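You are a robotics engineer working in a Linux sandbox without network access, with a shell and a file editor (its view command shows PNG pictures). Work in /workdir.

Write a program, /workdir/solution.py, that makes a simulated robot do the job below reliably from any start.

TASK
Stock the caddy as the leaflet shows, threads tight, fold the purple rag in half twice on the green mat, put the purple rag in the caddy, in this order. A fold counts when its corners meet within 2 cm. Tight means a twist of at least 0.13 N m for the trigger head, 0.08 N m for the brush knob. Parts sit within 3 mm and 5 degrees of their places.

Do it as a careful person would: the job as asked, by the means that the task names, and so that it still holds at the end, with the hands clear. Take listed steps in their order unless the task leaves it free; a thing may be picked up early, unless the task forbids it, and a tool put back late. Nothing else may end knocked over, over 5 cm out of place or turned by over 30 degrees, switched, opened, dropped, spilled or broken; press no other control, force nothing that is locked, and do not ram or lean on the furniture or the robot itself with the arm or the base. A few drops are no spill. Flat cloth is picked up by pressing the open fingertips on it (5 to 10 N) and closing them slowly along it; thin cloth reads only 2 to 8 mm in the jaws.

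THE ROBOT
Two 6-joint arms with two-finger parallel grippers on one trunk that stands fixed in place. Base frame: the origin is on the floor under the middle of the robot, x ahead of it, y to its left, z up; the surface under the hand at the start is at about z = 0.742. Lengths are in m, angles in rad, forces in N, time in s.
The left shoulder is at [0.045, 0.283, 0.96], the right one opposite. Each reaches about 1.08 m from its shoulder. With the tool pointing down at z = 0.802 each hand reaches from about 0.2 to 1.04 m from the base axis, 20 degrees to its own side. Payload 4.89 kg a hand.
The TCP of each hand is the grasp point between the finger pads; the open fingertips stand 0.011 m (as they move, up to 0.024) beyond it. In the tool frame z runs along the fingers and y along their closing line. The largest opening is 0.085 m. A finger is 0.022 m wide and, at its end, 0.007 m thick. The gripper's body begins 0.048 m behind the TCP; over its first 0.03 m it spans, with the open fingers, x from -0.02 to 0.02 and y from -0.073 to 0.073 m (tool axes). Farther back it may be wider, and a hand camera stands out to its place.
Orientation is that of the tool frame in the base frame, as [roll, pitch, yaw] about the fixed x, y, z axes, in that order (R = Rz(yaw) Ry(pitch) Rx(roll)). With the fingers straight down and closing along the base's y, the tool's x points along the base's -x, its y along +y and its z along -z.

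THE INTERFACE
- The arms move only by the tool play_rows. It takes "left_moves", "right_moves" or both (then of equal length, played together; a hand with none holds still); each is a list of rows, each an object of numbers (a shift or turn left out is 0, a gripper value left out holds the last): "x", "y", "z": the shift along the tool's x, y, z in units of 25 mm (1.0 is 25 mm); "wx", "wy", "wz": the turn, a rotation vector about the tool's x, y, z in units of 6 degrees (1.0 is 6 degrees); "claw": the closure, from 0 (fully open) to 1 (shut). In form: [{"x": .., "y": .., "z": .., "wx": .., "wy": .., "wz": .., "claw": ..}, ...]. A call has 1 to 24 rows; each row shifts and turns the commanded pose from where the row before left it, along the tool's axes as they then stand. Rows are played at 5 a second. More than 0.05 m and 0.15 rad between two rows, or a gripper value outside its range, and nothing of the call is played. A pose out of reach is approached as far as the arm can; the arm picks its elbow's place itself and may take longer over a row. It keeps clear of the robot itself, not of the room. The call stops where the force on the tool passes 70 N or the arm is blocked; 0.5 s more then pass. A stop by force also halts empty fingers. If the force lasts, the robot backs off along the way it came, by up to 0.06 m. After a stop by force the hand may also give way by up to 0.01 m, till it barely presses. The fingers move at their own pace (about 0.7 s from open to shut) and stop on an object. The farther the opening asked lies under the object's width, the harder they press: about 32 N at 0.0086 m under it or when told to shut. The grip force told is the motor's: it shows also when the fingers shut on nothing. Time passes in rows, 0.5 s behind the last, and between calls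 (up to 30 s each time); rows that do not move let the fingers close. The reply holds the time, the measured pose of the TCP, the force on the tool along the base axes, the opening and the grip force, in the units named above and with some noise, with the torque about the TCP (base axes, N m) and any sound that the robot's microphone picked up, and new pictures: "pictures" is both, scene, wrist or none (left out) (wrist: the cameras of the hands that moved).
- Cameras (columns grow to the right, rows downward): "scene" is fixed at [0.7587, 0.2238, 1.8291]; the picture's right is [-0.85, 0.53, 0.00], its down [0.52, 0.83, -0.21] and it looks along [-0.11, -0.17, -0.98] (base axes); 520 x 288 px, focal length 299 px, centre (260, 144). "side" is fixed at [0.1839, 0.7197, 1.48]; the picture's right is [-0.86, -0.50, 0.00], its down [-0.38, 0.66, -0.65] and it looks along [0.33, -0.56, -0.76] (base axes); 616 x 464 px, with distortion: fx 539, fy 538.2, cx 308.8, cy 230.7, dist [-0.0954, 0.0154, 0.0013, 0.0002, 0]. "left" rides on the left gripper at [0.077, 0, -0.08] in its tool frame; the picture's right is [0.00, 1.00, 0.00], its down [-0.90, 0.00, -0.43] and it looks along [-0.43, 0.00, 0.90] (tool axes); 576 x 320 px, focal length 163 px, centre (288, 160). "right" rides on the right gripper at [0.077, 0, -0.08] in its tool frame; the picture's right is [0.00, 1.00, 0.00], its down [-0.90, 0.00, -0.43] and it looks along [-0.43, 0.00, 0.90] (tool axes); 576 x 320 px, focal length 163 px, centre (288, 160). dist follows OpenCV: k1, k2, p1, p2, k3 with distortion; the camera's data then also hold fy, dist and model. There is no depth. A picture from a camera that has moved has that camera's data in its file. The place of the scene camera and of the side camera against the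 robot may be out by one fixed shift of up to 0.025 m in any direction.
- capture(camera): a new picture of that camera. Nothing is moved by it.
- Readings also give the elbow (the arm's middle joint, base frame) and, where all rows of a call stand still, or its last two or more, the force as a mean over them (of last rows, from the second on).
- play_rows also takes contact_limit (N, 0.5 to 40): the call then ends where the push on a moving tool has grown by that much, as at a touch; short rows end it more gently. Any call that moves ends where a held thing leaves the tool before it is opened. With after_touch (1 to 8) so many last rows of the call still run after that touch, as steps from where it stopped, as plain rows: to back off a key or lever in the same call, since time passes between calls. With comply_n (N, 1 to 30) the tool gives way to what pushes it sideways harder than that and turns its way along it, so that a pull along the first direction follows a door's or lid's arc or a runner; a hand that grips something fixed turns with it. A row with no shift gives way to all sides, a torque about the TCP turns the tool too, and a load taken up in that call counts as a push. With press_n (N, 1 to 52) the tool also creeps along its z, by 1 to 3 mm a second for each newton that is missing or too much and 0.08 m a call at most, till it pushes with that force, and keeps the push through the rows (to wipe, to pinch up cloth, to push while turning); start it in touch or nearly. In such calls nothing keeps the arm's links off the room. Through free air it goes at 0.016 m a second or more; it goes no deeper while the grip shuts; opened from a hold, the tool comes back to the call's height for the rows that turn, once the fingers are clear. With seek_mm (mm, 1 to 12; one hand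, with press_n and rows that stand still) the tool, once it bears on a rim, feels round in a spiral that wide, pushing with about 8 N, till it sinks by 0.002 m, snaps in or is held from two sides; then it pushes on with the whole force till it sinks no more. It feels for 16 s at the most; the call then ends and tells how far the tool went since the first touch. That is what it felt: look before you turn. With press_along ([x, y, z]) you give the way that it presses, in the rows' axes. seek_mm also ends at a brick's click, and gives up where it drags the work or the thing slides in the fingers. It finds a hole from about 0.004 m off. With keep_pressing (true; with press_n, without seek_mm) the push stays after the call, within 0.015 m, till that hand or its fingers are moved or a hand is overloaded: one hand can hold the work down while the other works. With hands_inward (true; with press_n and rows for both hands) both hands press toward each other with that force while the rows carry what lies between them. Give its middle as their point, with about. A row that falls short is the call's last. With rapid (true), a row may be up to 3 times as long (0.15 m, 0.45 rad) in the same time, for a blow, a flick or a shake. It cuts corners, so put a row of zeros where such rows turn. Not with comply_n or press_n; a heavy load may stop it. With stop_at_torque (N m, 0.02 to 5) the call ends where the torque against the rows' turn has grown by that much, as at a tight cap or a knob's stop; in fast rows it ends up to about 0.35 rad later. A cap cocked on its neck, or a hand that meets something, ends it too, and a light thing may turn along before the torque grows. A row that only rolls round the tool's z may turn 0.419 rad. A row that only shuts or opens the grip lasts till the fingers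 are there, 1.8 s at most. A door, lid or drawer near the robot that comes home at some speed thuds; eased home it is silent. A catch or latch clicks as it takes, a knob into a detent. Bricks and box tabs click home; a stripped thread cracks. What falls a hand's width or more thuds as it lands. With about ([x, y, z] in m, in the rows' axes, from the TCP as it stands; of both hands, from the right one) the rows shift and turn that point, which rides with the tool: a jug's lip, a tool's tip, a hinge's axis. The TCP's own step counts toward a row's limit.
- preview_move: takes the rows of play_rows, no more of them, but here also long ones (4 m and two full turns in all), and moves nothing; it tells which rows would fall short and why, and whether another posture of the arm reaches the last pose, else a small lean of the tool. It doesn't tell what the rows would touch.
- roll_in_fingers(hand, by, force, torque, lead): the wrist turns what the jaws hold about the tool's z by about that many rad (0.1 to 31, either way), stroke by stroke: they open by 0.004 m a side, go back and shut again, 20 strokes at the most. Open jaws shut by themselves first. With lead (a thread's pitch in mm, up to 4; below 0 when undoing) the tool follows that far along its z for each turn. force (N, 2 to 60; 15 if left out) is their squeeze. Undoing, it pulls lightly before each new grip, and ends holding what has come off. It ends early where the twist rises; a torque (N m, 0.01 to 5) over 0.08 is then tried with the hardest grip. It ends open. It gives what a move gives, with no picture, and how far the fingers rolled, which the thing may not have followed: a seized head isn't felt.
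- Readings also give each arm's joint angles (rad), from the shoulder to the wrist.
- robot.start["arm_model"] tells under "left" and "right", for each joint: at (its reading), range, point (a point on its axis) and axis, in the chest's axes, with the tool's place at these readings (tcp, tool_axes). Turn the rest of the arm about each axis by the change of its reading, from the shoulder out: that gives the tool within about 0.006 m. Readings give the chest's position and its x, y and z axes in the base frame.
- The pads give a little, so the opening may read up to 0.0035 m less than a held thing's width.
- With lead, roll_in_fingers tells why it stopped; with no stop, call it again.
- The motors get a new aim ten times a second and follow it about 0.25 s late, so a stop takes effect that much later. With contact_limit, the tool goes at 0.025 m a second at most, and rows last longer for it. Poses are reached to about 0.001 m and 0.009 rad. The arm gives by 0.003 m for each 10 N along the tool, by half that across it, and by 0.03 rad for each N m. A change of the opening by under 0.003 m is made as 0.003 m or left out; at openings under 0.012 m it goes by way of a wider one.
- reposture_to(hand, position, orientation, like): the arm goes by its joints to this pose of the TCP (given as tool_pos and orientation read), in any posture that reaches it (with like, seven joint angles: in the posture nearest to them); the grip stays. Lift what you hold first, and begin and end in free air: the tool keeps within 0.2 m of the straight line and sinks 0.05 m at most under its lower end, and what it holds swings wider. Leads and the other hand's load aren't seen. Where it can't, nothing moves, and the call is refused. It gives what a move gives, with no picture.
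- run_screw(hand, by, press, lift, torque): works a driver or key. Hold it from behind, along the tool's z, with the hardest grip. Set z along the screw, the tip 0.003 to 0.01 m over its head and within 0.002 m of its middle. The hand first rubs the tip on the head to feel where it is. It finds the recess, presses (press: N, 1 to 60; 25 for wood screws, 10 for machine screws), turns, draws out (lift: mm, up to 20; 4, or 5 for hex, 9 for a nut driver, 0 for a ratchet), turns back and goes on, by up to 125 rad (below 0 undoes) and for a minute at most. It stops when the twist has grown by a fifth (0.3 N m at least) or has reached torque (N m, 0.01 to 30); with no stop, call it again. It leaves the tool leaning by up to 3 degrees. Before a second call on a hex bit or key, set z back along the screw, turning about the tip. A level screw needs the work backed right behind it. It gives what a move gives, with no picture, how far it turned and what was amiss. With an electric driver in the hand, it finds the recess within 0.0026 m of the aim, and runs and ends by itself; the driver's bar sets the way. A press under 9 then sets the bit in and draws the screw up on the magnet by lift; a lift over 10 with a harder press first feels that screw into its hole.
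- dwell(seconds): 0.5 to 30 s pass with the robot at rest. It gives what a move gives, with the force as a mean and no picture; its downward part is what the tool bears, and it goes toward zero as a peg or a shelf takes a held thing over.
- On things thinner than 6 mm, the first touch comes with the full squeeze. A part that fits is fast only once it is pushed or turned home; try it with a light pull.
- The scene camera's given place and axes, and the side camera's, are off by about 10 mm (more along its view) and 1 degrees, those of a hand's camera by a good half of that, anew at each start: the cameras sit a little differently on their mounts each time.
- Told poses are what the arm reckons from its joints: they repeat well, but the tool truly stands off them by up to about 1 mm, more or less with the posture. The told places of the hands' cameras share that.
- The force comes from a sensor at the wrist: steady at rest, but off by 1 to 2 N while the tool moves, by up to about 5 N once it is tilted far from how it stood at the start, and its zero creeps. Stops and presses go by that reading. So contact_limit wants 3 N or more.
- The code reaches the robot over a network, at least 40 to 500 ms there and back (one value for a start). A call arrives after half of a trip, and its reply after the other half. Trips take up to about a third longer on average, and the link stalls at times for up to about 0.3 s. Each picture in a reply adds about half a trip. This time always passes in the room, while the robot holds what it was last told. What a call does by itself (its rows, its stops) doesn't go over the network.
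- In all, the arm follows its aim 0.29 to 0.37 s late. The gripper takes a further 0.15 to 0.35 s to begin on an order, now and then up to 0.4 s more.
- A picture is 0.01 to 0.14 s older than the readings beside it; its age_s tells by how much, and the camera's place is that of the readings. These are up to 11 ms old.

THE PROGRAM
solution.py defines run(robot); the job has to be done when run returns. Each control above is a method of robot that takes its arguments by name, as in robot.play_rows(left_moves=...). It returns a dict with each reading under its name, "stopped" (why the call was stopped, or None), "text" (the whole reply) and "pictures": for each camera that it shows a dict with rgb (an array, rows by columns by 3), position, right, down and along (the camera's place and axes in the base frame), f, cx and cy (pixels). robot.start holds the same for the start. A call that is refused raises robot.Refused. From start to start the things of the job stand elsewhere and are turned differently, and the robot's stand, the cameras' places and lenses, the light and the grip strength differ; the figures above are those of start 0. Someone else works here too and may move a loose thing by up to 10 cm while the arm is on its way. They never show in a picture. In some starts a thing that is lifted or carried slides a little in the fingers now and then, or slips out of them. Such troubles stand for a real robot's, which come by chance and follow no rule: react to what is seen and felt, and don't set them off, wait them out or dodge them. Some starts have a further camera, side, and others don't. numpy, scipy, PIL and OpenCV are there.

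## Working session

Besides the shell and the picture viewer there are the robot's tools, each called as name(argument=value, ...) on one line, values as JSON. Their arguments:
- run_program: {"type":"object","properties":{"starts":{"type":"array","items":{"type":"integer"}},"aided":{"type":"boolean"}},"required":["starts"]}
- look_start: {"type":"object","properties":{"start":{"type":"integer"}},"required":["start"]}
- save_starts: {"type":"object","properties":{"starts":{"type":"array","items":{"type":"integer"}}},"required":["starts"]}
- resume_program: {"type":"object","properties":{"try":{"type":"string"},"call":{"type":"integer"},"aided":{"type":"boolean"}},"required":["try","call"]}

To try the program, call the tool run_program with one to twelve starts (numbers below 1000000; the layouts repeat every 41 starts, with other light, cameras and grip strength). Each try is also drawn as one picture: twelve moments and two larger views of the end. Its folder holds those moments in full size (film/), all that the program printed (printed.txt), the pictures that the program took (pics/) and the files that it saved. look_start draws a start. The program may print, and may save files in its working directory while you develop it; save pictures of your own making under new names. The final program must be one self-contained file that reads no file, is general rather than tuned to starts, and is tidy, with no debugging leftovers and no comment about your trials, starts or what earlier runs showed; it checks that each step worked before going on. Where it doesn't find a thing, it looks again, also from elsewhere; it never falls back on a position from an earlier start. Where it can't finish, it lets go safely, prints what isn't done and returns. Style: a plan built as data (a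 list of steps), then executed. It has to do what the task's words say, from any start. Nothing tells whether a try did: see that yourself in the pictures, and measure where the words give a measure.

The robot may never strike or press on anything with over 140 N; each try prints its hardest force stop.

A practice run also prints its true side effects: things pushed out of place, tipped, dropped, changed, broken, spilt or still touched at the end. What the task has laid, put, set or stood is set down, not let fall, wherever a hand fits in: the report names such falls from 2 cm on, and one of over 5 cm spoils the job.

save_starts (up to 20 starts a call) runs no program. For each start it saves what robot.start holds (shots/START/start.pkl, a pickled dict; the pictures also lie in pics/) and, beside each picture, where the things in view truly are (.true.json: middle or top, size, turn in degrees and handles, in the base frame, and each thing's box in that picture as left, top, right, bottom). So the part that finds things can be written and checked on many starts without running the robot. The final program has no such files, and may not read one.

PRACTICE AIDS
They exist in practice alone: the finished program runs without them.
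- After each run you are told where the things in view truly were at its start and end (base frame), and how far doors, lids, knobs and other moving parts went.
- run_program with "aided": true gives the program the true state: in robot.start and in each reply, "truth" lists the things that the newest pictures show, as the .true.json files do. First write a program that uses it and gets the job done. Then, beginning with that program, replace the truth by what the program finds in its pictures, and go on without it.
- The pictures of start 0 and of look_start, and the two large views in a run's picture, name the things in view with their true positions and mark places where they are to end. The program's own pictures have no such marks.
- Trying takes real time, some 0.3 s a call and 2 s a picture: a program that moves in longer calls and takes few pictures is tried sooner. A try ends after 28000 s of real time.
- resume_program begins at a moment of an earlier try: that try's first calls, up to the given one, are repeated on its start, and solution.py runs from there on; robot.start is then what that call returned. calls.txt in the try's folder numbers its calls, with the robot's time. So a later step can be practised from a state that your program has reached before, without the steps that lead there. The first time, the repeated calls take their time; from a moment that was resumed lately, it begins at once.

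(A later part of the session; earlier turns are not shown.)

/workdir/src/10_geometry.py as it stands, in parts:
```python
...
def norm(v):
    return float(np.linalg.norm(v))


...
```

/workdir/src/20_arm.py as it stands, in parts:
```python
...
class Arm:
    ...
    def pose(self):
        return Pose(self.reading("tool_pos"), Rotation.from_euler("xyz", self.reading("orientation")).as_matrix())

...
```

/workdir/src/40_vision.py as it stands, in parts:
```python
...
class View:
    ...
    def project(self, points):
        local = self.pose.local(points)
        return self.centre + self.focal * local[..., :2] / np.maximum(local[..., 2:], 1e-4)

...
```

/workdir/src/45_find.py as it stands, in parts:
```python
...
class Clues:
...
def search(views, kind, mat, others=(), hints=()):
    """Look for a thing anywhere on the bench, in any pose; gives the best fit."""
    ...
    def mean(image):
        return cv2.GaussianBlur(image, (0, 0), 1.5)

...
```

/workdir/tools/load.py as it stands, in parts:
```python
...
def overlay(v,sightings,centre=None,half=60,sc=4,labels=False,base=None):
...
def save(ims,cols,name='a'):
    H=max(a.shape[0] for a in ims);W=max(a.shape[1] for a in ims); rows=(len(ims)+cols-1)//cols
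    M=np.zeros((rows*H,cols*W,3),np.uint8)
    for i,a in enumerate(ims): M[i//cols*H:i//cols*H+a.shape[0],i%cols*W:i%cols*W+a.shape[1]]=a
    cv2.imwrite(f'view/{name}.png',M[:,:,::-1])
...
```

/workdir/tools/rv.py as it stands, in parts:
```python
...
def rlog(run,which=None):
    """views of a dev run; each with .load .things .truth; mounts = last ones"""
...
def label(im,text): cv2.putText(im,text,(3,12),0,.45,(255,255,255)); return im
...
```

```bash
cd /workdir; cp solution.py bak/solution_031.py; cat > solution.py <<'EOF'
import time
def run(robot):
    t=time.time()
    robot.dwell(seconds=20)
    print("begin %.1f end %.1f"%(t%10000,time.time()%10000))
EOF
cat dev/wrap.py | cut -c1-220; cat dev/x1.py | cut -c1-220
```

```text
# ---- development aids (not in the final program)
import pickle, time, traceback, os, re
np.set_printoptions(precision=3, suppress=True, linewidth=250)
CAP=3400
class D: items=[]; T={}; bench=None; out=None; t0=time.time()
NAMES={'bottle':'square bottle','brush':'seat brush'}
def truth_error(name,s,R=None):
    t=D.T.get(NAMES.get(name,name))
    if t is None or 'centre' not in t: return ''
    e=(s.middle-t['centre'])*1000
    if name=='caddy': return 'err %s yaw %.1f'%(e[:2].round(1),wrap(math.degrees(s.pose.yaw)-t['yaw'],360))
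    return 'err %s tilt %d/%d'%((e if R is None else e@R).round(1),math.degrees(s.pose.tilt),t['tilt'])
def trace(*a):
    if a[0]=='carry':
        c=a[1]; T0,T1=c.start@c.grip.pose,c.end@c.grip.pose
        a=('carry %s cost %.2f rank %d slant %d>%d home %s'%(c.arm.side,c.cost,c.grip.rank,180-math.degrees(T0.tilt),180-math.degrees(T1.tilt),c.home),c.start.p,c.end.p)
    elif a[0]=='in hand': arm=a[1]; a=(a[0],truth_error(arm.load.name,Sighting(arm.load.kind.shape,arm.held),arm.pose.R))
    elif a[0]=='rag':
        t=D.T.get('purple rag'); o=a[1]; a=('rag',)+((o.middle[:2],'area %.4f'%o.area) if o else ('NONE',))
        if t:
            C=np.array(t['own_corners']); a+=('open',t.get('lies_open'),'top %.0f'%((t['top_z']-TABLE)*1000),'d01,12,23,30,02,13',[int(1000*norm(C[i]-C[j])) for i,j in((0,1),(1,2),(2,3),(3,0),(0,2),(1,3))],'cz',((C[:,2]-
    elif a[0]=='pinch':
        arm,g=a[1:]; a=('  pinch',arm.side,'w %.1f'%(arm.opening*1000),'dz %.1f'%((arm.pose.p[2]-g.p[2])*1000),arm.force.round(1))
    elif a[0]=='drag':
        t=D.T.get('purple rag'); C=np.array(t['own_corners']) if t else np.zeros((1,3)); e=(C-a[3])[np.linalg.norm((C-a[3])[:,:2],axis=1).argmin()]
        a=('  drag %.0f %.0f'%(a[1]*1000,a[2]*1000),'true-seen',(e[:2]*1000).round())
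    elif a[0] in('spread','fold','stow'):
        a=(*a[:-1],' '.join('%s tw%d lean%d c%.1f at %s'%(g.arm.side,math.degrees(g.twist),round(180-math.degrees(g.poses[0].tilt)),g.cost,g.poses[0].p[:2]) for g in a[-1]) if a[-1] else 'NONE')
    print('%4.0f #%d v%d'%(D.bench.body.readings['clock'],D.calls,len(D.items)-1),*a,file=D.out,flush=True)
def dev_begin(bench):
    D.bench=bench; D.out=open('dev.txt','w'); D.calls=0; D.items=[]; D.T={}; D.t0=time.time()
    def truths(r):
        for t in r.get('truth') or []: D.T[t['name']+('_top' if 'top' in t else '')]=t
    truths(bench.body.robot.start)
    call=Body.call
    def logged(self,name,**k):
        if time.time()-D.t0>CAP or D.calls>2500: raise RuntimeError('dev cap')
        r=call(self,name,**k); D.calls+=1; truths(r)
        if r.get('stopped') and not any(x in r['stopped'] for x in ('torque grew','changed by as much')): trace('STOPPED',r['stopped'])
        for l in r['text'].split('\n'):
            if 'sound' in l.lower() or 'heard' in l.lower(): trace('SOUND',l[:150])
        if name=='capture':
            arm=getattr(self,k['camera']); pic=dict(r['pictures'][arm.side]); pic['jpg']=cv2.imencode('.png',pic.pop('rgb'))[1]
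            D.items.append(dict(tag=getattr(D,'tag',''),side=arm.side,pic=pic,readings={k:v for k,v in self.readings.items() if k.startswith(SIDES)},truth=dict(D.T),call=D.calls,
                mount=(arm.mount.p,arm.mount.R),load=arm.load and arm.load.kind and (arm.load.name,arm.load.pose.p,arm.load.pose.R),things={k.name:(s.pose.p,s.pose.R) for k,s in bench.things.items()},mat=bench.mat and (b
        return r
    Body.call=logged
    rec=Bench.recognise
    def recognise(self,views,kind):
        s=rec(self,views,kind); trace('  found',kind.name,'n%d merit %.2f'%(len(views),s.merit),s.middle,'tilt %d'%math.degrees(s.pose.tilt),truth_error(kind.name,s)); return s
    Bench.recognise=recognise
    ref=refine
    def refine2(views,kind,pose,others=(),reaches=(3,2,1.5,1.5),play=ANY_WAY):
        s=ref(views,kind,pose,others,reaches,play)
        if len(views)==1 or play is IN_SEAT: trace('  check',kind.name,'n%d merit %.2f score %.2f/%d gap %.1f'%(len(views),s.merit,s.score,s.seen,kind.gap(s.pose,pose)*1000),(s.drift()[:3]*1000).round(1),truth_error(kind
        return s
    globals()['refine']=refine2
GO_ON=True
main_carry=carry_out
def carry_out(bench,plan):
    if 'dev_plan' in globals():
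        globals()['CAP']=1600; return dev_plan(bench)
    if not GO_ON: return main_carry(bench,plan)
    global ATTEMPTS
    left=[]; ATTEMPTS=4
    for step in plan[:9]:
        if left and time.time()-D.t0>1500: left.append(step); continue
        if main_carry(bench,[step]):
            left.append(step); ATTEMPTS=2
            try: free_hands(bench)
            except Trouble: pass
    trace('STOCKED real %.0f'%(time.time()-D.t0)); ATTEMPTS=5
    return left+main_carry(bench,plan[9:])
main_run=run
def run(robot):
    try: main_run(robot)
    except Exception: print(traceback.format_exc()[-300:]); trace(traceback.format_exc())
    finally:
        trace('END real %.0f cpu %.0f'%(time.time()-D.t0,time.process_time()))
        pickle.dump(dict(start={k:v for k,v in robot.start.items()},items=D.items,clutter=D.bench.clutter),open('log.pkl','wb'))


class Clear:
    def __str__(self): return "clear"
    def recover(self,bench):
        for arm in bench.body.arms: arm.load=None
    def do(self,bench):
        for step in STOCK:
            kind=step.kind
            if kind in bench.things and bench.mat.local(bench.things[kind].middle)[1]<0.14:
                c=choose_carry(bench,step); a=c.arm; goal=c.start@c.grip.pose; bench.body.park(bench.body.other(a))
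                a.set_opening(c.grip.opening); up=goal.shifted(-0.06*goal.axis)
                bench.body.move({a:a.route(up)+[goal]}); a.set_opening(0); del bench.things[kind]
                a.move(a.pose.raised(0.16)); a.move(a.kin.pulled_in(Pose([min(bench.mat.p[0]-0.27,0.4),(0.5 if a.side=='left' else -0.5),1.08],a.pose.R))); a.set_opening(0.085)
        for step in STOCK: bench.seated[step.kind]=step.place
        bench.note(caddy,bench.things[caddy])
STOCK=PLAN[1:9]; CLOTH=PLAN[9:]
```

run_program(starts=[0], aided=true)

```text
start 0: the program ran to its end; ended at 21 s after 1 calls; force stops 0; side effects: none; picture: runs/032_start0/film.png
truly, at the start (base frame, m): square bottle middle [0.778, -0.383, 0.806], turned 91.0 degrees; dip tube middle [0.5, 0.45, 0.814], turned -90.0 degrees; seat brush middle [0.528, -0.175, 0.765], turned 142.0 degrees; roller handle middle [0.628, 0.392, 0.818], turned 167.0 degrees; lint roll middle [0.482, -0.044, 0.78], turned 25.0 degrees; roll cover middle [0.648, -0.262, 0.78], turned -99.0 degrees; trigger head middle [0.778, 0.413, 0.775], turned 27.0 degrees; brush knob middle [0.545, -0.349, 0.755], turned 1.0 degrees; purple rag middle [0.649, -0.018, 0.761], its own corners [[0.621, -0.012, 0.744], [0.586, -0.099, 0.78], [0.615, -0.125, 0.744], [0.764, 0.009, 0.744]], 37% lying open; green mat top [0.6, 0.04, 0.742], turned 90.0 degrees; caddy top [0.522, 0.233, 0.747], turned 83.0 degrees; caddy middle [0.564, 0.228, 0.766], turned -97.0 degrees; torch middle [0.824, -0.5, 0.883], turned -90.0 degrees; red plug middle [0.634, -0.471, 0.747], turned 90.0 degrees; red plug middle [0.634, -0.517, 0.747], turned 90.0 degrees; red lead middle [0.519, -0.494, 0.743]
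truly, at the end (base frame, m): square bottle middle [0.778, -0.383, 0.806], turned 91.0 degrees; dip tube middle [0.5, 0.45, 0.814], turned -90.0 degrees; seat brush middle [0.528, -0.175, 0.765], turned 142.0 degrees; roller handle middle [0.628, 0.392, 0.818], turned 167.0 degrees; lint roll middle [0.482, -0.044, 0.78], turned 25.0 degrees; roll cover middle [0.648, -0.262, 0.78], turned -99.0 degrees; trigger head middle [0.778, 0.413, 0.775], turned 27.0 degrees; brush knob middle [0.545, -0.349, 0.755], turned 1.0 degrees; purple rag middle [0.649, -0.018, 0.761], its own corners [[0.621, -0.012, 0.744], [0.586, -0.099, 0.78], [0.615, -0.125, 0.744], [0.764, 0.009, 0.744]], 37% lying open; green mat top [0.6, 0.04, 0.742], turned 90.0 degrees; caddy top [0.522, 0.233, 0.747], turned 83.0 degrees; caddy middle [0.564, 0.228, 0.766], turned -97.0 degrees; torch middle [0.824, -0.5, 0.883], turned -90.0 degrees; red plug middle [0.634, -0.471, 0.747], turned 90.0 degrees; red plug middle [0.634, -0.517, 0.747], turned 90.0 degrees; red lead middle [0.519, -0.494, 0.743]
begin 6480.8 end 6489.9
```

run_program(starts=[1], aided=true)

```text
start 1: the program ran to its end; ended at 21 s after 1 calls; force stops 0; side effects: none; picture: runs/033_start1/film.png
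truly, at the start (base frame, m): square bottle middle [0.565, -0.099, 0.806], turned 4.0 degrees; dip tube middle [0.55, 0.4, 0.814], turned -90.0 degrees; seat brush middle [0.565, -0.409, 0.765], turned 138.0 degrees; roller handle middle [0.838, 0.432, 0.818], turned -113.0 degrees; lint roll middle [0.511, -0.244, 0.78], turned 77.0 degrees; roll cover middle [0.771, -0.198, 0.78], turned -177.0 degrees; trigger head middle [0.685, 0.471, 0.756], turned 161.0 degrees; brush knob middle [0.708, -0.225, 0.755], turned -111.0 degrees; purple rag middle [0.699, -0.068, 0.761], its own corners [[0.671, -0.062, 0.744], [0.636, -0.149, 0.78], [0.665, -0.175, 0.744], [0.814, -0.041, 0.744]], 37% lying open; green mat top [0.65, -0.01, 0.742], turned 90.0 degrees; caddy top [0.714, 0.222, 0.747], turned -69.0 degrees; caddy middle [0.675, 0.207, 0.766], turned 111.0 degrees; waste tank middle [0.76, 0.53, 0.79], turned -90.0 degrees; tank lid middle [0.635, 0.53, 0.756], turned -90.0 degrees; chair kit leaflet middle [0.973, -0.059, 0.873], turned -88.0 degrees; vent cap middle [0.525, 0.555, 0.753], turned -90.0 degrees
truly, at the end (base frame, m): square bottle middle [0.565, -0.099, 0.806], turned 4.0 degrees; dip tube middle [0.55, 0.4, 0.814], turned -90.0 degrees; seat brush middle [0.565, -0.409, 0.765], turned 138.0 degrees; roller handle middle [0.838, 0.432, 0.818], turned -113.0 degrees; lint roll middle [0.511, -0.244, 0.78], turned 77.0 degrees; roll cover middle [0.771, -0.198, 0.78], turned -177.0 degrees; trigger head middle [0.685, 0.471, 0.756], turned 161.0 degrees; brush knob middle [0.708, -0.225, 0.755], turned -111.0 degrees; purple rag middle [0.699, -0.068, 0.761], its own corners [[0.671, -0.062, 0.744], [0.636, -0.149, 0.78], [0.665, -0.175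, 0.744], [0.814, -0.041, 0.744]], 37% lying open; green mat top [0.65, -0.01, 0.742], turned 90.0 degrees; caddy top [0.714, 0.222, 0.747], turned -69.0 degrees; caddy middle [0.675, 0.207, 0.766], turned 111.0 degrees; waste tank middle [0.76, 0.53, 0.79], turned -90.0 degrees; tank lid middle [0.635, 0.53, 0.756], turned -90.0 degrees; chair kit leaflet middle [0.973, -0.059, 0.873], turned -88.0 degrees; vent cap middle [0.525, 0.555, 0.753], turned -90.0 degrees
begin 6526.1 end 6535.3
```

```bash
cd /workdir; sed -n '160,175p' runs/031_start358/calls.txt | cut -c1-260; grep -n "pinch" runs/031_start358/dev.txt | sed -n 7,12p; cat src/20_arm.py | sed -n 60,268p
```

```text
160 432.2 s capture
161 438.0 s play_rows
162 438.1 s capture
163 438.2 s capture
164 447.0 s play_rows
165 448.5 s play_rows
166 451.8 s play_rows
167 454.3 s play_rows
168 459.7 s play_rows
169 462.0 s play_rows
170 469.7 s play_rows
171 475.2 s play_rows
172 476.3 s play_rows
173 478.6 s play_rows
174 480.1 s play_rows
175 484.5 s play_rows
67: 393 #143 v37   pinch left w 11.9 dz -0.2 [-1.3 -2.4  8.3]
84: 460 #168 v44   pinch left w 10.8 dz 9.5 [-0.9  1.   7.3]
92: 508 #185 v48   pinch left w 14.4 dz 18.4 [ 1.2 -0.2  7.9]
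99: 539 #199 v52   pinch left w 8.3 dz 13.2 [-0.1 -0.2  7.7]
112: 609 #226 v61   pinch left w 8.6 dz 10.8 [ 0.5 -1.2  6.7]
121: 639 #240 v65   pinch left w 7.2 dz 9.9 [-1.1 -3.1  7.3]
        return np.vstack([np.linspace(a, b, 2 + int(norm(b - a) / 0.05))[1:] for a, b in zip(joints, joints[1:])])

    def reaches(self, pose, spare=0.006):
        left, roll, bend, _ = self.solve(pose)
        return left > spare and abs(roll) < WRIST_RANGE and abs(bend) < 1.2

    def pulled_in(self, pose, spare=0.008):
        """The pose, drawn toward the shoulder or away from it as far as it must be to lie within reach."""
        outward = unit((pose.p - self.shoulder) * [1, 1, 0])
        for _ in range(3):
            left, _, _, points = self.solve(pose)
            pose = pose.shifted(outward * max(0.0, spare - left) * np.sign(0.5 - norm(points[1] - self.shoulder)))
        return pose

    def upright(self, point, roll):
        """The pose with the fingers down at this point, or as near as can be, and the wrist rolled this far."""
        pose = self.pulled_in(Pose(point, fingers_down()), 0.012)
        rolls = {yaw: self.solve(Pose(pose.p, fingers_down(yaw)))[1] for yaw in np.radians(np.arange(-180, 180, 5))}
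        return Pose(pose.p, fingers_down(min(rolls, key=lambda yaw: abs(rolls[yaw] - roll))))


@dataclass
class Load:
    """What a hand holds, and the least opening that shows it is still there.

    A rigid part also has its kind, its pose in the tool frame, and the pose from which it was taken; cloth hangs down.
    """
    name: str
    least: float
    kind: "Kind" = None
    pose: Pose = None
    origin: Pose = None
    hang: float = 0.0

    @property
    def points(self):
        return self.pose(self.kind.shape.vertices) if self.kind else np.array([[0, 0, self.hang]])


class Arm:
    """One arm: its latest readings, and rows that take its tool from pose to pose."""

    def __init__(self, body, side):
        self.body, self.side = body, side
        self.kin = Kinematics(body.robot.start, side)
        self.mount, self.cast = Pose(), (MAT_TINT, 4.5)
        self.load = None

    def reading(self, name):
        return self.body.readings[f"{self.side}_{name}"]

    @property
    def pose(self):
        return Pose(self.reading("tool_pos"), Rotation.from_euler("xyz", self.reading("orientation")).as_matrix())

    @property
    def opening(self):
        return self.reading("width")

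    @property
    def force(self):
        return np.array(self.reading("contact_force"))

    @property
    def moment(self):
        return np.array(self.reading("moment"))

    @property
    def held(self):
        """The pose of the part in the hand."""
        return self.pose @ self.load.pose

    def holding(self, pose):
        """The pose of the tool that puts the part in the hand at this pose."""
        return pose @ self.load.pose.inverse()

    @property
    def roll(self):
        return self.kin.solve(self.pose)[1]

    def look(self):
        return View(self.body.call("capture", camera=self.side)["pictures"][self.side], self)

    def between(self, a, b):
        """Poses from a to b as a function of 0..1, rolling the way the wrist's range allows."""
        lean = swing(a.axis, b.axis)
        lean_vector, twist = turn_vector(lean), turn_vector((lean @ a.R).T @ b.R)[2]

        def path(t, roll):
            return Pose(a.p + t * (b.p - a.p), turn(lean_vector * t) @ a.R @ yawed(roll * t))

        rolls = np.unwrap([self.kin.solve(path(t, twist))[1] for t in np.linspace(0, 1, 5)])
        if abs(rolls[-1]) > math.pi:
            twist -= math.copysign(2 * math.pi, twist)
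        return (lambda t: path(t, twist)), math.hypot(norm(lean_vector), twist)

    def rows(self, poses, start=None):
        """The rows that step through these poses."""
        rows, last = [], start or self.pose
        for pose in poses:
            step = last.inverse() @ pose
            values = [*(step.p / ROW_SHIFT), *(turn_vector(step.R) / ROW_TURN)]
            rows.append(dict(zip(("x", "y", "z", "wx", "wy", "wz"), map(float, values))))
            last = pose
        return rows

    def play(self, rows, **options):
        return self.body.play({self: rows}, **options)

    def move(self, *poses, **options):
        """Go through these poses; tells whether the arm got there without a stop."""
        return self.body.move({self: poses}, **options)

    def aloft(self, pose):
        """The pose, raised till the wrist, the hand and its load pass over everything on the table."""
        points = gripper_shape(self.opening).vertices
        if self.load:
            points = np.vstack([points, self.load.points])
        lowest = min(pose(points)[:, 2].min(), self.kin.solve(pose)[3][1:, 2].min() - LIMB_RADIUS)
        return pose.raised(max(0.0, CRUISE - lowest))

    def route(self, goal):
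        """Poses that lead up, across and down to the goal."""
        start, stride = self.pose, 0.038
        path, angle = self.between(start, goal)
        count = math.ceil(max(norm(goal.p - start.p) / stride, angle / 0.13, 1))
        level = [self.aloft(path(t)) for t in np.linspace(0, 1, count + 1)]
        up, down = ([end.at_height(z) for z in np.arange(end.p[2], top.p[2], stride)[1:]]
                    for end, top in ((start, level[0]), (goal, level[-1])))
        return [self.kin.pulled_in(pose) for pose in up + level + down[::-1]] + [goal]

    def travel(self, goal):
        self.body.travel({self: goal})

    def shift(self, by, **options):
        return self.move(self.pose.shifted(by), **options)

    def rest(self, rows=2, **options):
        return self.play([{"x": 0.0}] * rows, **options)

    def set_opening(self, opening):
        self.play([{"claw": float(np.clip(1 - opening / FULL_OPENING, 0, 1))}])


class Body:
    """Both arms, and the calls that move them."""

    def __init__(self, robot):
        self.robot, self.readings = robot, dict(robot.start)
        self.left, self.right = self.arms = [Arm(self, side) for side in SIDES]

    def other(self, arm):
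        return self.right if arm is self.left else self.left

    def call(self, name, **arguments):
        try:
            reply = getattr(self.robot, name)(**arguments)
        except self.robot.Refused as refusal:
            raise Trouble(f"the robot refused a move ({refusal})") from None
        self.readings.update(reply)
        return reply

    def play(self, rows, **options):
        """Play the rows of one arm or of both; tells whether they all ran."""
        for first in range(0, max(map(len, rows.values())), MAX_ROWS):
            moves = {f"{arm.side}_moves": part[first:first + MAX_ROWS] for arm, part in rows.items()}
            stopped = self.call("play_rows", **moves, **options)["stopped"]
            for arm in rows:
                if arm.load and (arm.opening < arm.load.least or f"({arm.side} hand): the held thing left" in (stopped or "")):
                    load, arm.load = arm.load, None
                    raise Trouble(f"the {load.name} slipped from the {arm.side} hand")
            if stopped:
                return False
        return True

    def move(self, routes, step=0.045, spin=0.14, **options):
        """Take each arm through its poses, leg by leg together, by at most step and spin a row."""
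        poses = {arm: [arm.pose] for arm in routes}
        for leg in range(max(map(len, routes.values()))):
            paths, count = {}, 1
            for arm, route in routes.items():
                a, b = poses[arm][-1], route[min(leg, len(route) - 1)]
                paths[arm], angle = arm.between(a, b)
                count = max(count, math.ceil(norm(b.p - a.p) / step), math.ceil(angle / spin))
            for arm, path in paths.items():
                poses[arm] += [path((i + 1) / count) for i in range(count)]
        return self.play({arm: arm.rows(way[1:]) for arm, way in poses.items()}, **options)

    def travel(self, goals):
        """Take these arms over everything to their goals; cloth that slides off an empty hand only makes them pause."""
        for _ in range(3):
            ran = self.move({arm: arm.route(goal) for arm, goal in goals.items()})
            if ran and all(norm(arm.pose.p - goal.p) < 0.03 for arm, goal in goals.items()):
                return
            trace("NOT THERE", self.readings["text"][:300])  #D
            if not ran and "the held thing left" not in self.readings["stopped"]:
                break
        raise Trouble(f"an arm was stopped on its way ({self.readings['stopped'] or 'it fell short'})")

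    def park(self, *arms):
        """Take these arms out of the way, unless they are already."""
        goals = {arm: Pose([0.36, 0.56, 1.05] @ arm.kin.flip, fingers_down()) for arm in arms}
        if any(norm(arm.pose.p - goal.p) > 0.01 for arm, goal in goals.items()):
            self.travel(goals)

    def nearest(self, point):
        return min(self.arms, key=lambda arm: norm(point - arm.kin.shoulder))
```

```bash
cd /workdir; cat > tools/t50.py <<'EOF'
# shake-outs of a folded rag: where the corners faced, and their offsets before and after
import re,glob,sys,pickle,numpy as np,os
for f in sorted(glob.glob('runs/031_*/dev.txt')):
    L=open(f).read().split('\n'); I=pickle.load(open(f.replace('dev.txt','log.pkl'),'rb'))['items']; folds=[]; last=None
    for i,l in enumerate(L):
        m=re.search(r' v(\d+) fold \[(.*?)\]',l)
        if m: folds.append(np.array([float(x) for x in m[2].split()]))
        if ' rag [' in l: last=int(re.search(r' v(\d+)',l)[1])
        if ' spread [' in l:
            side=sum(folds[-2:],np.zeros(3)); folds=[]
            if 'NONE' not in l: continue
            nx=[x for x in L[i+1:i+8] if ' rag [' in x]; p=[x for x in L[i+1:i+4] if 'pinch' in x]
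            if not nx or not p: continue
            out=[]
            for w in (last,int(re.search(r' v(\d+)',nx[0])[1])):
                t=I[w]['truth']['purple rag']; C=np.array(t['own_corners'])*1000; d=C.mean(0)-np.array(t['centre'])*1000
                out.append('face %4d d %3d z %s'%(np.degrees(np.arctan2(d[1],d[0])),np.linalg.norm((C[:,None]-C[None])[...,:2],axis=2).max(),(C[:,2]-742).round().astype(int)))
            if int(out[0].split()[3])<60: print(f[14:17],last,'side %4d/%.1f'%(np.degrees(np.arctan2(side[1],side[0])),np.linalg.norm(side)),re.search(r'w \S+ dz \S+',p[0])[0],' -> '.join(out))
EOF
python tools/t50.py; cat tools/t35.py
```

```text
328 44 side  135/1.4 w 7.6 dz 10.6 face  137 d  10 z [ 7 17 14 10] -> face   91 d 252 z [8 9 2 2]
340 47 side  134/1.4 w 12.0 dz 5.8 face  150 d  17 z [10 40 33 19] -> face   62 d  31 z [ 6 12 13 16]
341 46 side  134/1.4 w 12.1 dz 10.6 face  147 d  14 z [ 8 21 18 18] -> face   56 d  32 z [17 27 26 25]
341 50 side    0/0.0 w 9.6 dz 17.6 face   56 d  32 z [17 27 26 25] -> face -105 d  50 z [ 8  3  3 11]
341 54 side    0/0.0 w 8.4 dz 11.1 face -105 d  50 z [ 8  3  3 11] -> face  118 d 186 z [3 2 4 3]
346 43 side  137/1.4 w 7.9 dz 11.3 face   -3 d  19 z [ 8 17 17 16] -> face -131 d 152 z [12  2  2 10]
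347 50 side  134/1.4 w 8.5 dz 11.0 face  134 d  12 z [ 7 17 11  9] -> face   11 d 229 z [ 8 15  7  4]
347 67 side    0/0.0 w 8.0 dz 19.5 face -157 d  53 z [ 5 13  3  2] -> face -147 d  76 z [2 8 4 2]
348 45 side  135/1.4 w 8.7 dz 10.0 face  133 d  33 z [11 15 10  7] -> face   73 d 256 z [ 3  2  3 15]
355 43 side  129/1.4 w 6.1 dz 9.8 face  137 d  12 z [ 8 32 24 11] -> face   88 d 262 z [ 2 13 12  2]
358 44 side  133/1.4 w 10.8 dz 9.5 face  147 d  20 z [ 7 18 14  7] -> face   56 d  14 z [ 2  9 15  4]
358 48 side    0/0.0 w 14.4 dz 18.4 face   56 d  14 z [ 2  9 15  4] -> face   57 d  18 z [ 2  6 13  4]
358 52 side    0/0.0 w 8.3 dz 13.2 face   57 d  18 z [ 2  6 13  4] -> face -130 d 133 z [ 8  5 10  5]
# close-ups of the rag with true corners: run:view ...
exec(open('tools/rv.py').read().split("if __name__")[0])
ims=[]
for a in sys.argv[2:]:
    run,ids=a.split(':'); ids=[int(i) for i in ids.split(',')]; b,V=rlog(run,ids)
    for i in ids:
        v=V[i]; t=v.truth['purple rag']; C=np.array(t['own_corners']); c=np.array(t['centre']); sc=1.15; h=(130,110)
        im=overlay(v,[],c,h,sc); U=(v.project(C)-v.project(c)+h)*sc
        for j,u in enumerate(U): u=tuple(int(k) for k in u); cv2.circle(im,u,3,(255,255,0),1); cv2.putText(im,str(j),u,0,.4,(255,255,0))
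        ims.append(label(im,'%s %d z%s'%(run[-3:],i,((C[:,2]-TABLE)*1000).round().astype(int))))
save(ims,int(sys.argv[1]))
```

```bash
cd /workdir; export OMP_NUM_THREADS=1 OPENBLAS_NUM_THREADS=1; cat > tools/t51.py <<'EOF'
# close-ups of the open corners: run:view ...
exec(open('tools/rv.py').read().split("if __name__")[0])
ims=[]
for a in sys.argv[2:]:
    run,ids=a.split(':'); ids=[int(i) for i in ids.split(',')]; b,V=rlog(run,ids)
    for i in ids:
        v=V[i]; t=v.truth['purple rag']; C=np.array(t['own_corners']); c=C.mean(0)*0.6+0.4*np.array(t['centre']); near=norm(c-v.pose.p)<0.25; h=(90,75) if near else (54,45); sc=1.8 if near else 3
        if near: c=C.mean(0)
        im=overlay(v,[],c,h,sc); U=(v.project(C)-v.project(c)+h)*sc
        for j,u in enumerate(U): u=tuple(int(k) for k in u); cv2.circle(im,u,3,(255,255,0),1); cv2.putText(im,str(j),u,0,.4,(255,255,0))
        ims.append(label(cv2.resize(im,(324,270)),'%s %d z%s'%(run[-3:],i,((C[:,2]-TABLE)*1000).round().astype(int))))
save(ims,int(sys.argv[1]))
EOF
python tools/t51.py 4 031_start346:27,28,29,30 031_start355:74,75,76,77 031_start358:27,28,29,30 031_start328:27,28,29,30
```

```text
(no output)
```

View /workdir/view/a.png

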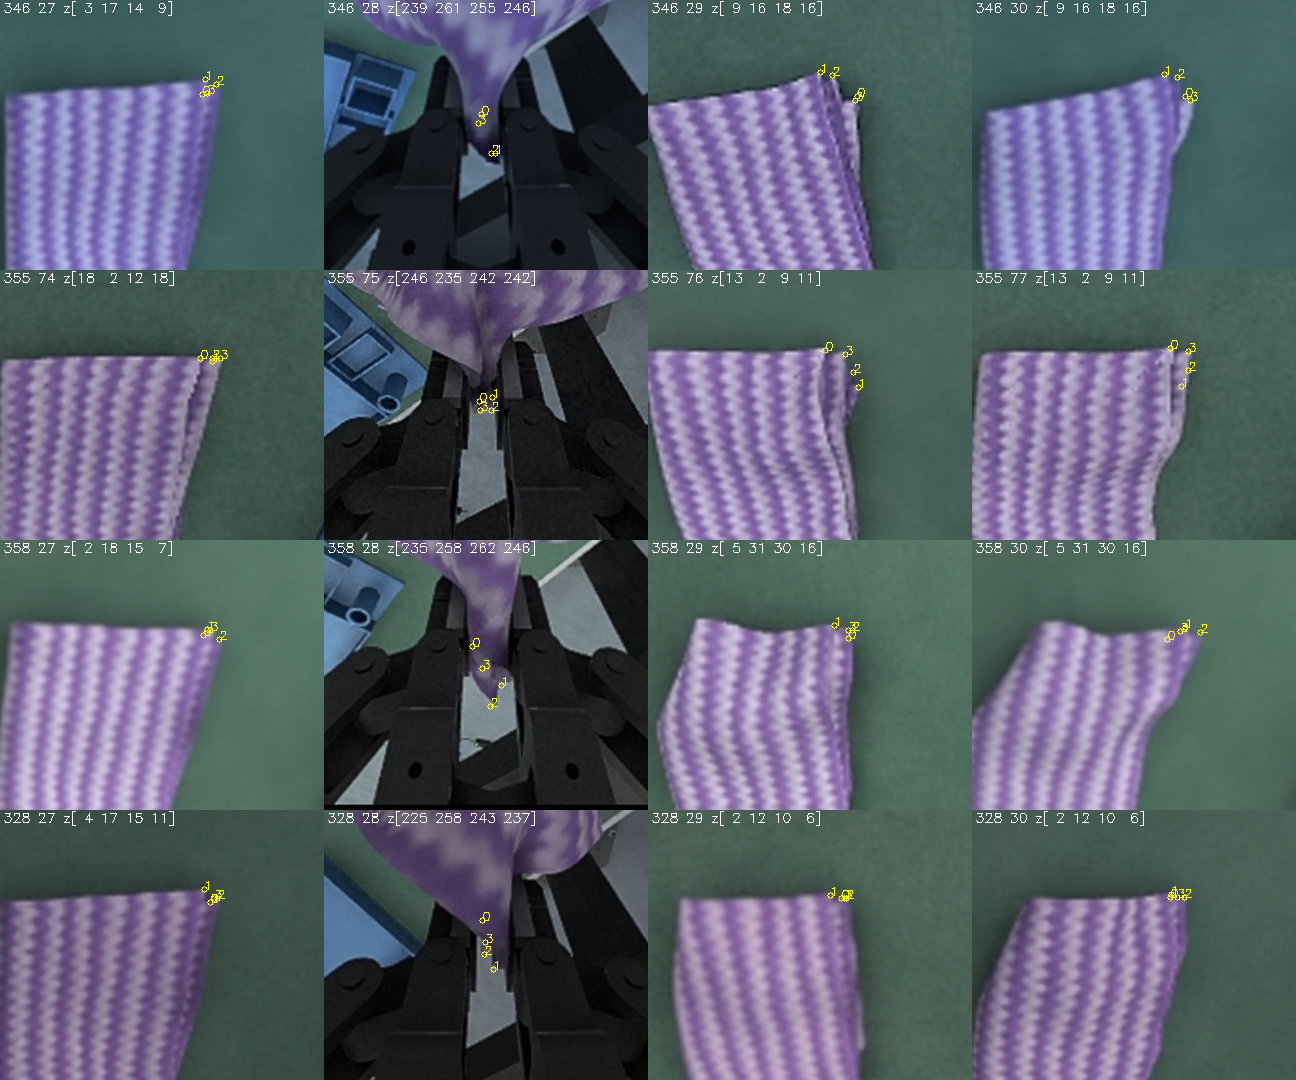

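```bash
cd /workdir; ls -t dev | head -20; cat dev/x3.py | cut -c1-250 | head -60; sed -n '/def scoop/,/^def /p' dev/cl.py | cut -c1-220
```

```text
x4.py
x3.py
x2.py
wrap.py
x1.py
c5.py
cl.py
c4.py
c3.py
c2.py
c1.py
e10.py
e9.py
e8.py
e7.py
aid.py
armmodel.py
e6.py
e5.py
e4.py


def corner_state():
    C=np.array(D.T['purple rag']['own_corners']); d=C[:,None]-C[None]
    return np.linalg.norm(d[...,:2],axis=2).max()*1000,np.linalg.norm(d,axis=2).max()*1000,np.sort((C[:,2]-TABLE)*1000).round().astype(int).tolist(),C
VARIANTS='ABCDE'
def trial_ways(bench,rag,v,middle,spin=np.eye(3)):
    front,edge=(rag.axis(t) for t,_ in bench.folds); c=rag.corner(edge,front)
    if v in 'CD':
        d={'C':0.032,'D':0.043}[v]; g=unit(edge+front); s=c-d*g
        taking=[tips(s-b*g+h*UP,g) for b,h in ((0,0),(0.035,0.12),(0.08,0.23))]
        end=middle+(0.098-d)*spin@g
        return taking,[Pose(end-b*spin@g+h*UP,spin@taking[-1].R) for b,h in ((0.155,0.22),(0.155,0.16),(0.1,0.11),(0,0.014))],0.083
    s=c-0.03*front-0.026*edge
    taking=[tips(s-b*edge+h*UP,-front,UP+l*edge) for b,h,l in ((0,0,0),(0.03,0.1,0.21),(0.06,0.19,0.21))]
    end=middle+spin@((0.037 if v=='A' else 0.03)*edge+0.043*front)
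    return taking,[Pose(end-b*spin@edge+h*UP,spin@taking[-1].R) for b,h in ((0.11,0.19),(0.11,0.125),(0.07,0.09),(0,0.016))],0.063
def sweep(arm,goal,edge,rise,force=12):
    arm.move(goal.raised(0.024),goal.raised(-0.008),step=0.004,contact_limit=4)
    down=(-arm.pose.R[2]).tolist(); arm.rest(2,press_n=force,press_along=down)
    P=arm.pose; o0=arm.opening; sg=np.sign(P.R[:,1]@edge); pivot=P([0,-sg*(o0/2+0.0035),finger_reach(o0)])
    t0=math.asin(-sg*P.R[2,1]); axis=np.cross(UP,edge); ops=np.linspace(o0,0,2+int(o0/0.0055))[1:]; poses=[]
    for o in (*ops,0,0):
        o=max(o,0.012); t=min(0.44,math.asin(0.011/(o+0.007))) if rise else t0
        R=turn(axis*(max(t,t0)-t0))@P.R; poses.append(Pose(pivot-R@[0,-sg*(o/2+0.0035),finger_reach(o)],R))
    rows=[dict(r,claw=float(1-o/FULL_OPENING)) for r,o in zip(arm.rows(poses),(*ops,0,0))]
    if not arm.play(rows,press_n=force,press_along=down): arm.set_opening(0)
    trace('pinch',arm,goal)
def trial(bench,rag,v,real=False):
    global BITE_DIP
    body=bench.body; room=ClothRoom(bench); BITE_DIP={'A':0,'B':0.0025,'E':0.0025}.get(v,0); rated=[]
    front,edge=(rag.axis(t) for t,_ in bench.folds)
    if real: targets=[(bench.things[caddy].pose(PLAN[-1].middle),yawed(bench.things[caddy].pose.yaw+q*math.pi/2-bearing(edge))) for q in range(4)]
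    else: targets=[(D.home,np.eye(3))]
    for arm,(m,spin),tw in itertools.product(body.arms,targets,HALF_TURNS):
        a,b,op=trial_ways(bench,rag,v,m,spin)
        g=room.gestures(arm,a,op,[tw],0 if v in 'CD' else 4)+room.gestures(arm,b,0.05,[tw])
        if len(g)==2:
            gap=min(next(room.gaps(p,0.05))[2:].min() for p in g[1].poses)
            rated.append((awkwardness(g)+0.05*abs(arm.kin.solve(g[0].poses[0])[1]-arm.kin.solve(g[1].poses[0])[1])-20*min(gap,0.03),g))
    BITE_DIP=0.0035
    if not rated: trace('TRIAL',v,'NOWAY'); return
    taking,laying_in=min(rated,key=lambda r:r[0])[1]; arm=taking.arm; h0,s0,z0,C0=corner_state(); goal=taking.poses[0]
    body.park(body.other(arm)); arm.set_opening(op); arm.travel(goal.raised(0.03))
    if v in 'BE': sweep(arm,goal,edge,v=='E')
    else: gather(arm,goal,{'A':12,'C':7,'D':10}[v])
    w=arm.opening*1000; dz=(arm.pose.p[2]-goal.p[2])*1000
    try:
        arm.load=Load('rag',0.0006); perform(body,[taking],1); w2=arm.opening*1000; arm.load.hang=0.15
        arm.look(); hang=corner_state()
        if real: arm.travel(arm.kin.pulled_in(arm.aloft(laying_in.poses[0])))
        perform(body,[laying_in]); release(body,[arm],0.05)
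    except Trouble as t:
        trace('TRIAL',v,'w %.1f dz %.1f LOST'%(w,dz),t); arm.load=None; release(body,[arm],0.05); return
    if real: PLAN[-1].holds_rag(bench); rag=bench.rag
    else: rag=look_at_rag(bench,4)
    h1,s1,z1,C1=corner_state()
    trace('TRIAL',v+'R'*real,arm.side[0],'w %.1f %.1f dz %.1f | before %.0f hang %.0f after %.0f/%.0f'%(w,w2,dz,h0,hang[1],h1,s1),z1,'off',((rag.middle-(targets[0][0]))[:2]*1000).round(),'span',(rag.spans(edge)*1000).round().ravel())
    if (real or D.n%2) and h1<25:
        c=C1.mean(0)*[1,1,0]+UP*TABLE; c=c+0.014*unit((rag.middle-c)*[1,1,0]); g=min((room.together({a:[tips(c+0.012*UP,unit(rag.middle-c))]},0.0,ANY_TURN) for a in body.arms),key=awkwardness)

def scoop(x,p,n,op,tilt,force,out=0.004,rel=0.05,tilt2=None,lean=0.0):
    """p: edge point; n: inward"""
    b=x.b; L,R=b.arms; e=np.cross(UP,n); c0=1-op/0.085
    R0=turn(-e*tilt)@fingers_down(bearing(e) if e[0]>-0.3 else bearing(-e))
    side=-R0[:,1]*np.sign(R0[:,1]@n)
    P=Pose(flat(p)-n*out-side*op/2-R0[:,2]*finger_reach(op)+UP*0.025,R0)
    R.set_opening(op); R.move(P.at_height(0.92),P); R.move(P.raised(-0.03),step=0.004,contact_limit=5)
    z0=R.pose.p[2]
    rows=R.rows([R.pose]*2+[R.pose.turned(turn(-e*((tilt2 or tilt)-tilt)*(i+1)/8),R.pose([0,0,.022])) for i in range(8)])+[{},{}]
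    for r,c in zip(rows,[c0]*2+[c0+(0.9-c0)*(i+1)/8 for i in range(8)]+[1.0]*2): r['claw']=c
    R.play(rows,press_n=force,press_along=(-R.pose.R[2]).tolist()); print('   z0 %.1f z %.1f'%((z0-TABLE)*1000,(R.pose.p[2]-TABLE)*1000),R.force); rag(x,'scooped')
    s=tip(R); R.move(tcp(s.p+n*0.03+UP*0.1,s.R),tcp(s.p+n*0.06+UP*0.19,s.R),step=0.02); R.rest(2)
    H=R.pose; L.move(Pose(H.p+[0,0.28,-0.02],turn([-1.0,0,0])@fingers_down(np.pi/2))); rag(x,'side',L); L.move(Pose([0.45,0.35,1.02],fingers_down(-1.0)))
    q=flat(s.p)+[0.05,-0.05,0]; R1=turn(-e*lean)@s.R
    R.move(tcp(q+n*0.11+UP*0.19,s.R),tcp(q+n*0.11+UP*0.125,s.R),tcp(q+n*0.07+UP*0.09,s.R),tcp(q+UP*0.016,R1),step=0.02); rag(x,'over4')
    R.set_opening(rel); R.move(R.pose.shifted(-R.pose.axis*0.06),step=0.015); look(x,'carried')
    c=corners(x); print('   SPREAD',np.linalg.norm((c[:,None]-c)[...,:2],axis=-1).max().round(3),np.linalg.norm(c[:,None]-c,axis=-1).max().round(3))
```

```bash
cd /workdir; export OMP_NUM_THREADS=1 OPENBLAS_NUM_THREADS=1; python tools/t49.py '2[6-9]' 2; python tools/t49.py 30 2; python tools/t41.py 31 1; cat tools/t41.py | head -30 | cut -c1-200
```

```text
2   8 27_243   -3    3   -5    3   -1   -1 | ex   0   0   1   3 | L 138 149
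2   8 26_184    1    2   -6    4    0   -1 | ex   2  -2   0   2 | L 140 150
2   8 29_273   -5    1   -5    2    4    7 | ex  -1  -1  -1   1 | L 139 151
2   9 29_256    0    7   -2    1   -1    2 | ex   1   0   1   4 | L 139 150
2  10 27_207    2    4   -5    2    3   -2 | ex   2  -4  -1  -1 | L 140 151
2  12 26_194   -3   -1  -12    1    4    3 | ex   1  -1   1   2 | L 140 150
2  13 27_235   -4   -8  -13    2    2   -2 | ex  -2  -1  -3   2 | L 139 150
2  14 27_230   -6    5   -9    0    0    0 | ex   1  -1  -4  -2 | L 139 150
2  14 29_266    2    2   -6   -6   -8    4 | ex  -1  -3   0   4 | L 141 150
2  14 27_228   -3   -3  -14    5    5    5 | ex   1  -3   0   4 | L 139 149
2  15 29_207   -4   -4  -15   -8   -3   -1 | ex   0   1   0   1 | L 140 150
2  15 29_173    0    3   -8  -10   -2    3 | ex   1  -5   1   5 | L 139 149
2  16 29_253    0    1   -9  -12   -7    2 | ex   1  -1   1  -1 | L 139 151
2  16 27_206   -1   -1  -13  -10   -8    2 | ex   0   2   1   3 | L 140 151
2  17 29_221    4    1   -7  -13   -2    0 | ex   3   2   2   2 | L 140 151
2  17 26_177   -2    8   -7  -10  -13   -4 | ex   2  -2  -3   3 | L 140 151
2  18 29_246   -8    3  -15    1    2   -2 | ex   8  -2   1   0 | L 138 148
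2  19 29_261    2   -1  -12  -19  -12   -6 | ex   0  -2   0   5 | L 140 153
2  19 29_280   -9    0  -18   -5   -2    4 | ex   7   1  -1   2 | L 148 139
2  31 29_266  -14   -2  -31    4   -4    4 | ex  11   2   0   0 | L 140 148
2  34 29_186   -9   -8  -34    1   -2    3 | ex  10   6  -3  -4 | L 140 150
2  38 29_280   -3   -1  -38    0   -4    1 | ex  13   5  -3  -2 | L 139 148
2  22 30_305   -2    7   -7   17   13   -5 | ex   5  -3  -6  -4 | L 139 156
2  24 30_320    1   16    1   15   18    8 | ex  10   4   0  -2 | L 140 154
1 31_328 x0.75 ln4/4  4.8/3.7 6.0/3.4 d-16,-4 d-12,-2 v19 top18 [278 6 275 14 277 276] z[4 2 7 18]
1 31_328 x0.75 ln4/4  4.3/3.9 6.4/2.9 d-14,-5 d-8,-2 v58 top20 [279 21 271 6 273 277] z[2 2 20 6]
1 31_337 x0.85 ln4/4  8.4/2.9 8.0/3.6 d-12,-4 d-12,-4 v21 top18 [274 21 277 24 277 275] z[7 8 2 6]
1 31_337 x0.83 ln4/4  6.7/1.9 8.8/4.8 d-22,-8 d-8,0 v52 top16 [277 17 272 22 279 272] z[2 2 3 6]
1 31_337 x0.84 ln4/4  8.0/2.9 3.6/5.0 d-14,-2 d-16,-2 v64 top17 [279 14 272 15 270 281] z[2 2 9 8]
1 31_340 x0.71 ln4/4  3.2/3.5 5.3/2.8 d-20,-6 d-10,-5 v19 top17 [276 9 269 10 271 274] z[3 3 2 13]
1 31_340 x0.70 ln4/4  5.3/3.5
1 31_341 x0.71 ln4/4  3.7/2.5 6.8/3.7 d-18,-4 d-12,-6 v19 top17 [275 6 272 13 273 274] z[4 3 8 17]
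1 31_341 x0.71 ln4/4  3.7/2.5 8.1/3.7 d-16,-4 d-14,-4 v75 top17 [279 6 274 15 277 276] z[2 5 4 17]
1 31_346 x0.70 ln4/4  3.6/2.1 2.9/4.9 d-18,-5 d-4,-6 v19 top17 [278 8 275 13 274 279] z[4 2 9 17]
1 31_346 x0.71 ln4/4  4.9/3.2 7.6/3.3 d-14,-2 d-10,-4 v59 top15 [276 5 271 7 275 272] z[3 2 6 9]
1 31_347 x0.84 ln4/4  3.9/3.0 5.3/3.4 d-14,-4 d-10,-4 v23 top16 [277 8 271 14 274 274] z[2 2 8 16]
1 31_348 x0.78 ln4/4  2.9/4.9 2.9/5.9 d-10,-4 d-10,-4 v21 top17 [274 10 277 12 276 275] z[7 9 5 5]
1 31_348 x0.79 ln4/4  6.1/2.8 4.3/2.8 d-8,-0 d-12,1 v72 top17 [274 8 277 9 273 278] z[11 9 8 9]
1 31_355 x0.77 ln4/4  4.0/2.2 7.2/3.8 d-14,1 d-12,0 v19 top17 [275 5 273 11 274 275] z[6 2 7 17]
1 31_355 x0.78 ln4/4  4.7/3.5 4.7/3.5 d-10,-2 d-14,0 v66 top20 [278 20 269 14 273 274] z[2 2 20 16]
1 31_358 x0.76 ln4/4  6.1/2.0 5.0/4.3 d-23,-12 d-12,-12 v19 top14 [275 10 270 10 269 276] z[3 2 10 13]
1 31_358 x0.77 ln4/4  7.6/2.7 4.7/4.1 d-24,-10 d-14,-9 v86 top28 [270 15 277 5 276 271] z[7 9 2 2]
import re,glob,sys
rows=[]
for f in sorted(glob.glob('runs/0%s_*/dev.txt'%sys.argv[1])):
    L=open(f).read().split('\n'); step=''
    for i,l in enumerate(L):
        if '=====' in l: step=l.split('=====')[1]
        m=re.search(r' v(\d+) fold \[(.*?)\] (.*)',l)
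        if m and 'NONE' not in l:
            n=1 if 'first' in step else 2; out=[]; before=[x for x in L[:i] if ' rag [' in x][-1]
            for k in L[i+1:i+9]:
                k=re.sub(' +',' ',k)
                if 'pinch' in k: out.append('%s/%s'%re.search(r'w (\S+) dz (\S+)',k).groups())
                elif 'drag' in k: out.append('d%s,%s'%re.search(r'drag (\S+) (\S+)',k).groups())
                elif ' rag [' in k:
                    d=re.search(r'top (\d+) d01\S+ \[(.*?)\] cz \[(.*?)\]',k); out.append('v%s top%s [%s] z[%s]'%(re.search(r' v(\d+)',k)[1],d[1],d[2].replace(',',''),d[3].replace('.','').strip()) if 
                elif 'TROUBLE' in k: out.append('T'); break
            b=re.search(r'd01\S+ \[(.*?)\]',before); b=sorted(map(int,b[1].split(',')))[:2] if b and n==2 else ''
            at=re.findall(r'lean(\d+) c\S+ at \[ *(\S+)',m[3])
            rows.append((n,f[6:8]+'_'+f[14:17],'x%.2f'%float(at[0][1]),'ln'+'/'.join(a[0] for a in at),b,*out))
for r in sorted(rows,key=lambda r:r[:2]):
    if str(r[0]) in sys.argv[2]: print(*r)
```

```bash
cd /workdir; cat > tools/t52.py <<'EOF'
# spread rounds: open share before > after, L = lay-out, S = one hand
import re,glob,sys
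for f in sorted(glob.glob('runs/0%s_*/dev.txt'%sys.argv[1])):
    out=''; pend=False; last=None
    for l in open(f):
        m=re.search(r' rag .* open (\S+)',l)
        if m:
            last=round(float(m[1])*100)
            if pend: out+='%d'%last; pend=False
        if ' spread [' in l:
            out+=(' | %d'%last if not out or out[-1] in 'FT' else '')+(' S' if 'NONE' in l else ' L'); pend=True
        if ' fold [' in l and out and out[-1]!='F': out+=' F'
        if 'TROUBLE' in l and 'flat' not in l and pend: out+='!'
    if out: print(f[6:8]+'_'+f[14:17],out[2:170])
EOF
python tools/t52.py '3[01]'; python tools/t52.py '2[79]'; export OMP_NUM_THREADS=1 OPENBLAS_NUM_THREADS=1; python tools/t29.py 5 16 33 9 19 2>&1 | tail -8
```

```text
30_292  37 S39 S40 S38 S36 S35 S31 S35 S31 S33 S32 S40 S39 S49 S
30_298  42 L87 S51 S36 S39 S40 S47 L!21 S23 L62 S57 S44 S33 S
30_299  42 L100 F | 47 L55 L61 L91 L100 F
30_300  37 L92 L100 F | 47 L53 L53 L66 L100 F | 46 L87 L98 F
30_303  41 S50 L100 F | 45 L59 L84 L100 F | 99 L100
30_305  37 L98 F
30_306  37 S52 L100 F | 44 L57 L100 F | 45 L55 L100 F
30_307  37 L74 L75 L68 L!61 L85 L81 L79 L
30_309  41 L99 F | 45 L58 L56 L100 F
30_312  42 L86 L94 L95 F | 95 L94 L95 L95 F | 95 S34 S31 L38 S30 S38 S42
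30_320  43 S55 L100 F
31_328  37 L99 F | 23 S42 L66 L100 F
31_333  37 S43 S32 S31 S30 S30 S37 S41 S47 S40 S39 S45 S45 S48 S31 S
31_337  37 L96 L100 F | 55 L56 L57 L57 L55 L100 F | 52 L65 L100 F
31_340  42 L100 F | 23 S20 L33 L56 L83 L98 F
31_341  37 L100 F | 23 S18 S21 S40 L67 L98 F
31_346  37 L99 F | 23 S29 L59 L100 F
31_347  37 S46 L99 F | 23 S23 S25 S21 S20 S33 L41 L55 L
31_348  37 L89 L100 F | 25 S31 S36 L55 L55 L84 L100 F
31_353  42 L49 L50 L47 L49 L50 L51 L52 L52 S34 L
31_355  37 L98 F | 22 S40 L44 L53 L98 F
31_358  46 L98 F | 23 S19 S22 S23 S25 S29 L34 L99 F
27_206  37 L97 L100 F
27_207  40 L100 F | 26 S
27_216  42 L!37 L68 L75 L
27_217  42 L100 L100 L100 F | 100 L100 L
27_218  37 L100 F | 52 L39 L60 L
27_221  41 S50 L100 F
27_224  37 S47 L!49 L!50 L99 L99 F
27_228  37 L94 L100 F
27_230  42 L64 L100 F
27_235  46 L100 F | 24 S
27_238  43 S48 L!51 L!52 L!53 L!54 L!55 L!
27_243  41 L96 F
29_173  37 L96 L98 F
29_177  37 L95 F | 51 L30 L56 L100 F | 99 L
29_186  41 L99 F | 28 S27 S26 S27 S22 S
29_207  40 L100 F
29_221  41 S45 L95 F | 94 L98 F
29_246  37 L98 F | 36 L62 L100 L100 F
29_253  38 L85 L100 F
29_256  40 L99 F
29_261  37 L91 L100 F
29_266  37 L98 F | 27 S26 L59 L99 F
29_273  37 L100 F | 27 L23 L39 L59 L
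29_280  37 L97 F | 28 S27 S45 L88 L100 F
 5 mat 0.75 -0.11 cad 0.15  -90 place -0.00 -0.24 28 | sp NONE | f1 l0/16~8 r0/4~0 | f2 r0/7~0 1 | st r0/0~3 r0/0~0 8s
16 mat 0.75 -0.06 cad 0.24  -90 place -0.04 -0.08  0 | sp NONE | f1 l180/4~2 r0/4~0 | f2 r0/7~0 1 | st l0/0~0 l0/0~0 5s
33 mat 0.70 -0.11 cad 0.21 -108 place -0.04 -0.10  0 | sp NONE | f1 l180/4~2 r0/4~0 | f2 r0/7~0 1 | st r0/0~0 r0/0~0 5s
 9 mat 0.75 -0.01 cad 0.24  -90 place -0.04 -0.12  0 | sp l-90/6~8 r0/3~0 | f1 l0/4~0 r0/4~0 | f2 r0/7~0 1 | st l0/0~0 l0/0~0 5s
19 mat 0.75 -0.01 cad 0.22  176 place -0.04 -0.12  0 | sp NONE | f1 l180/4~2 r0/4~0 | f2 r0/7~1 1 | st l0/0~0 l0/0~0 4s
```

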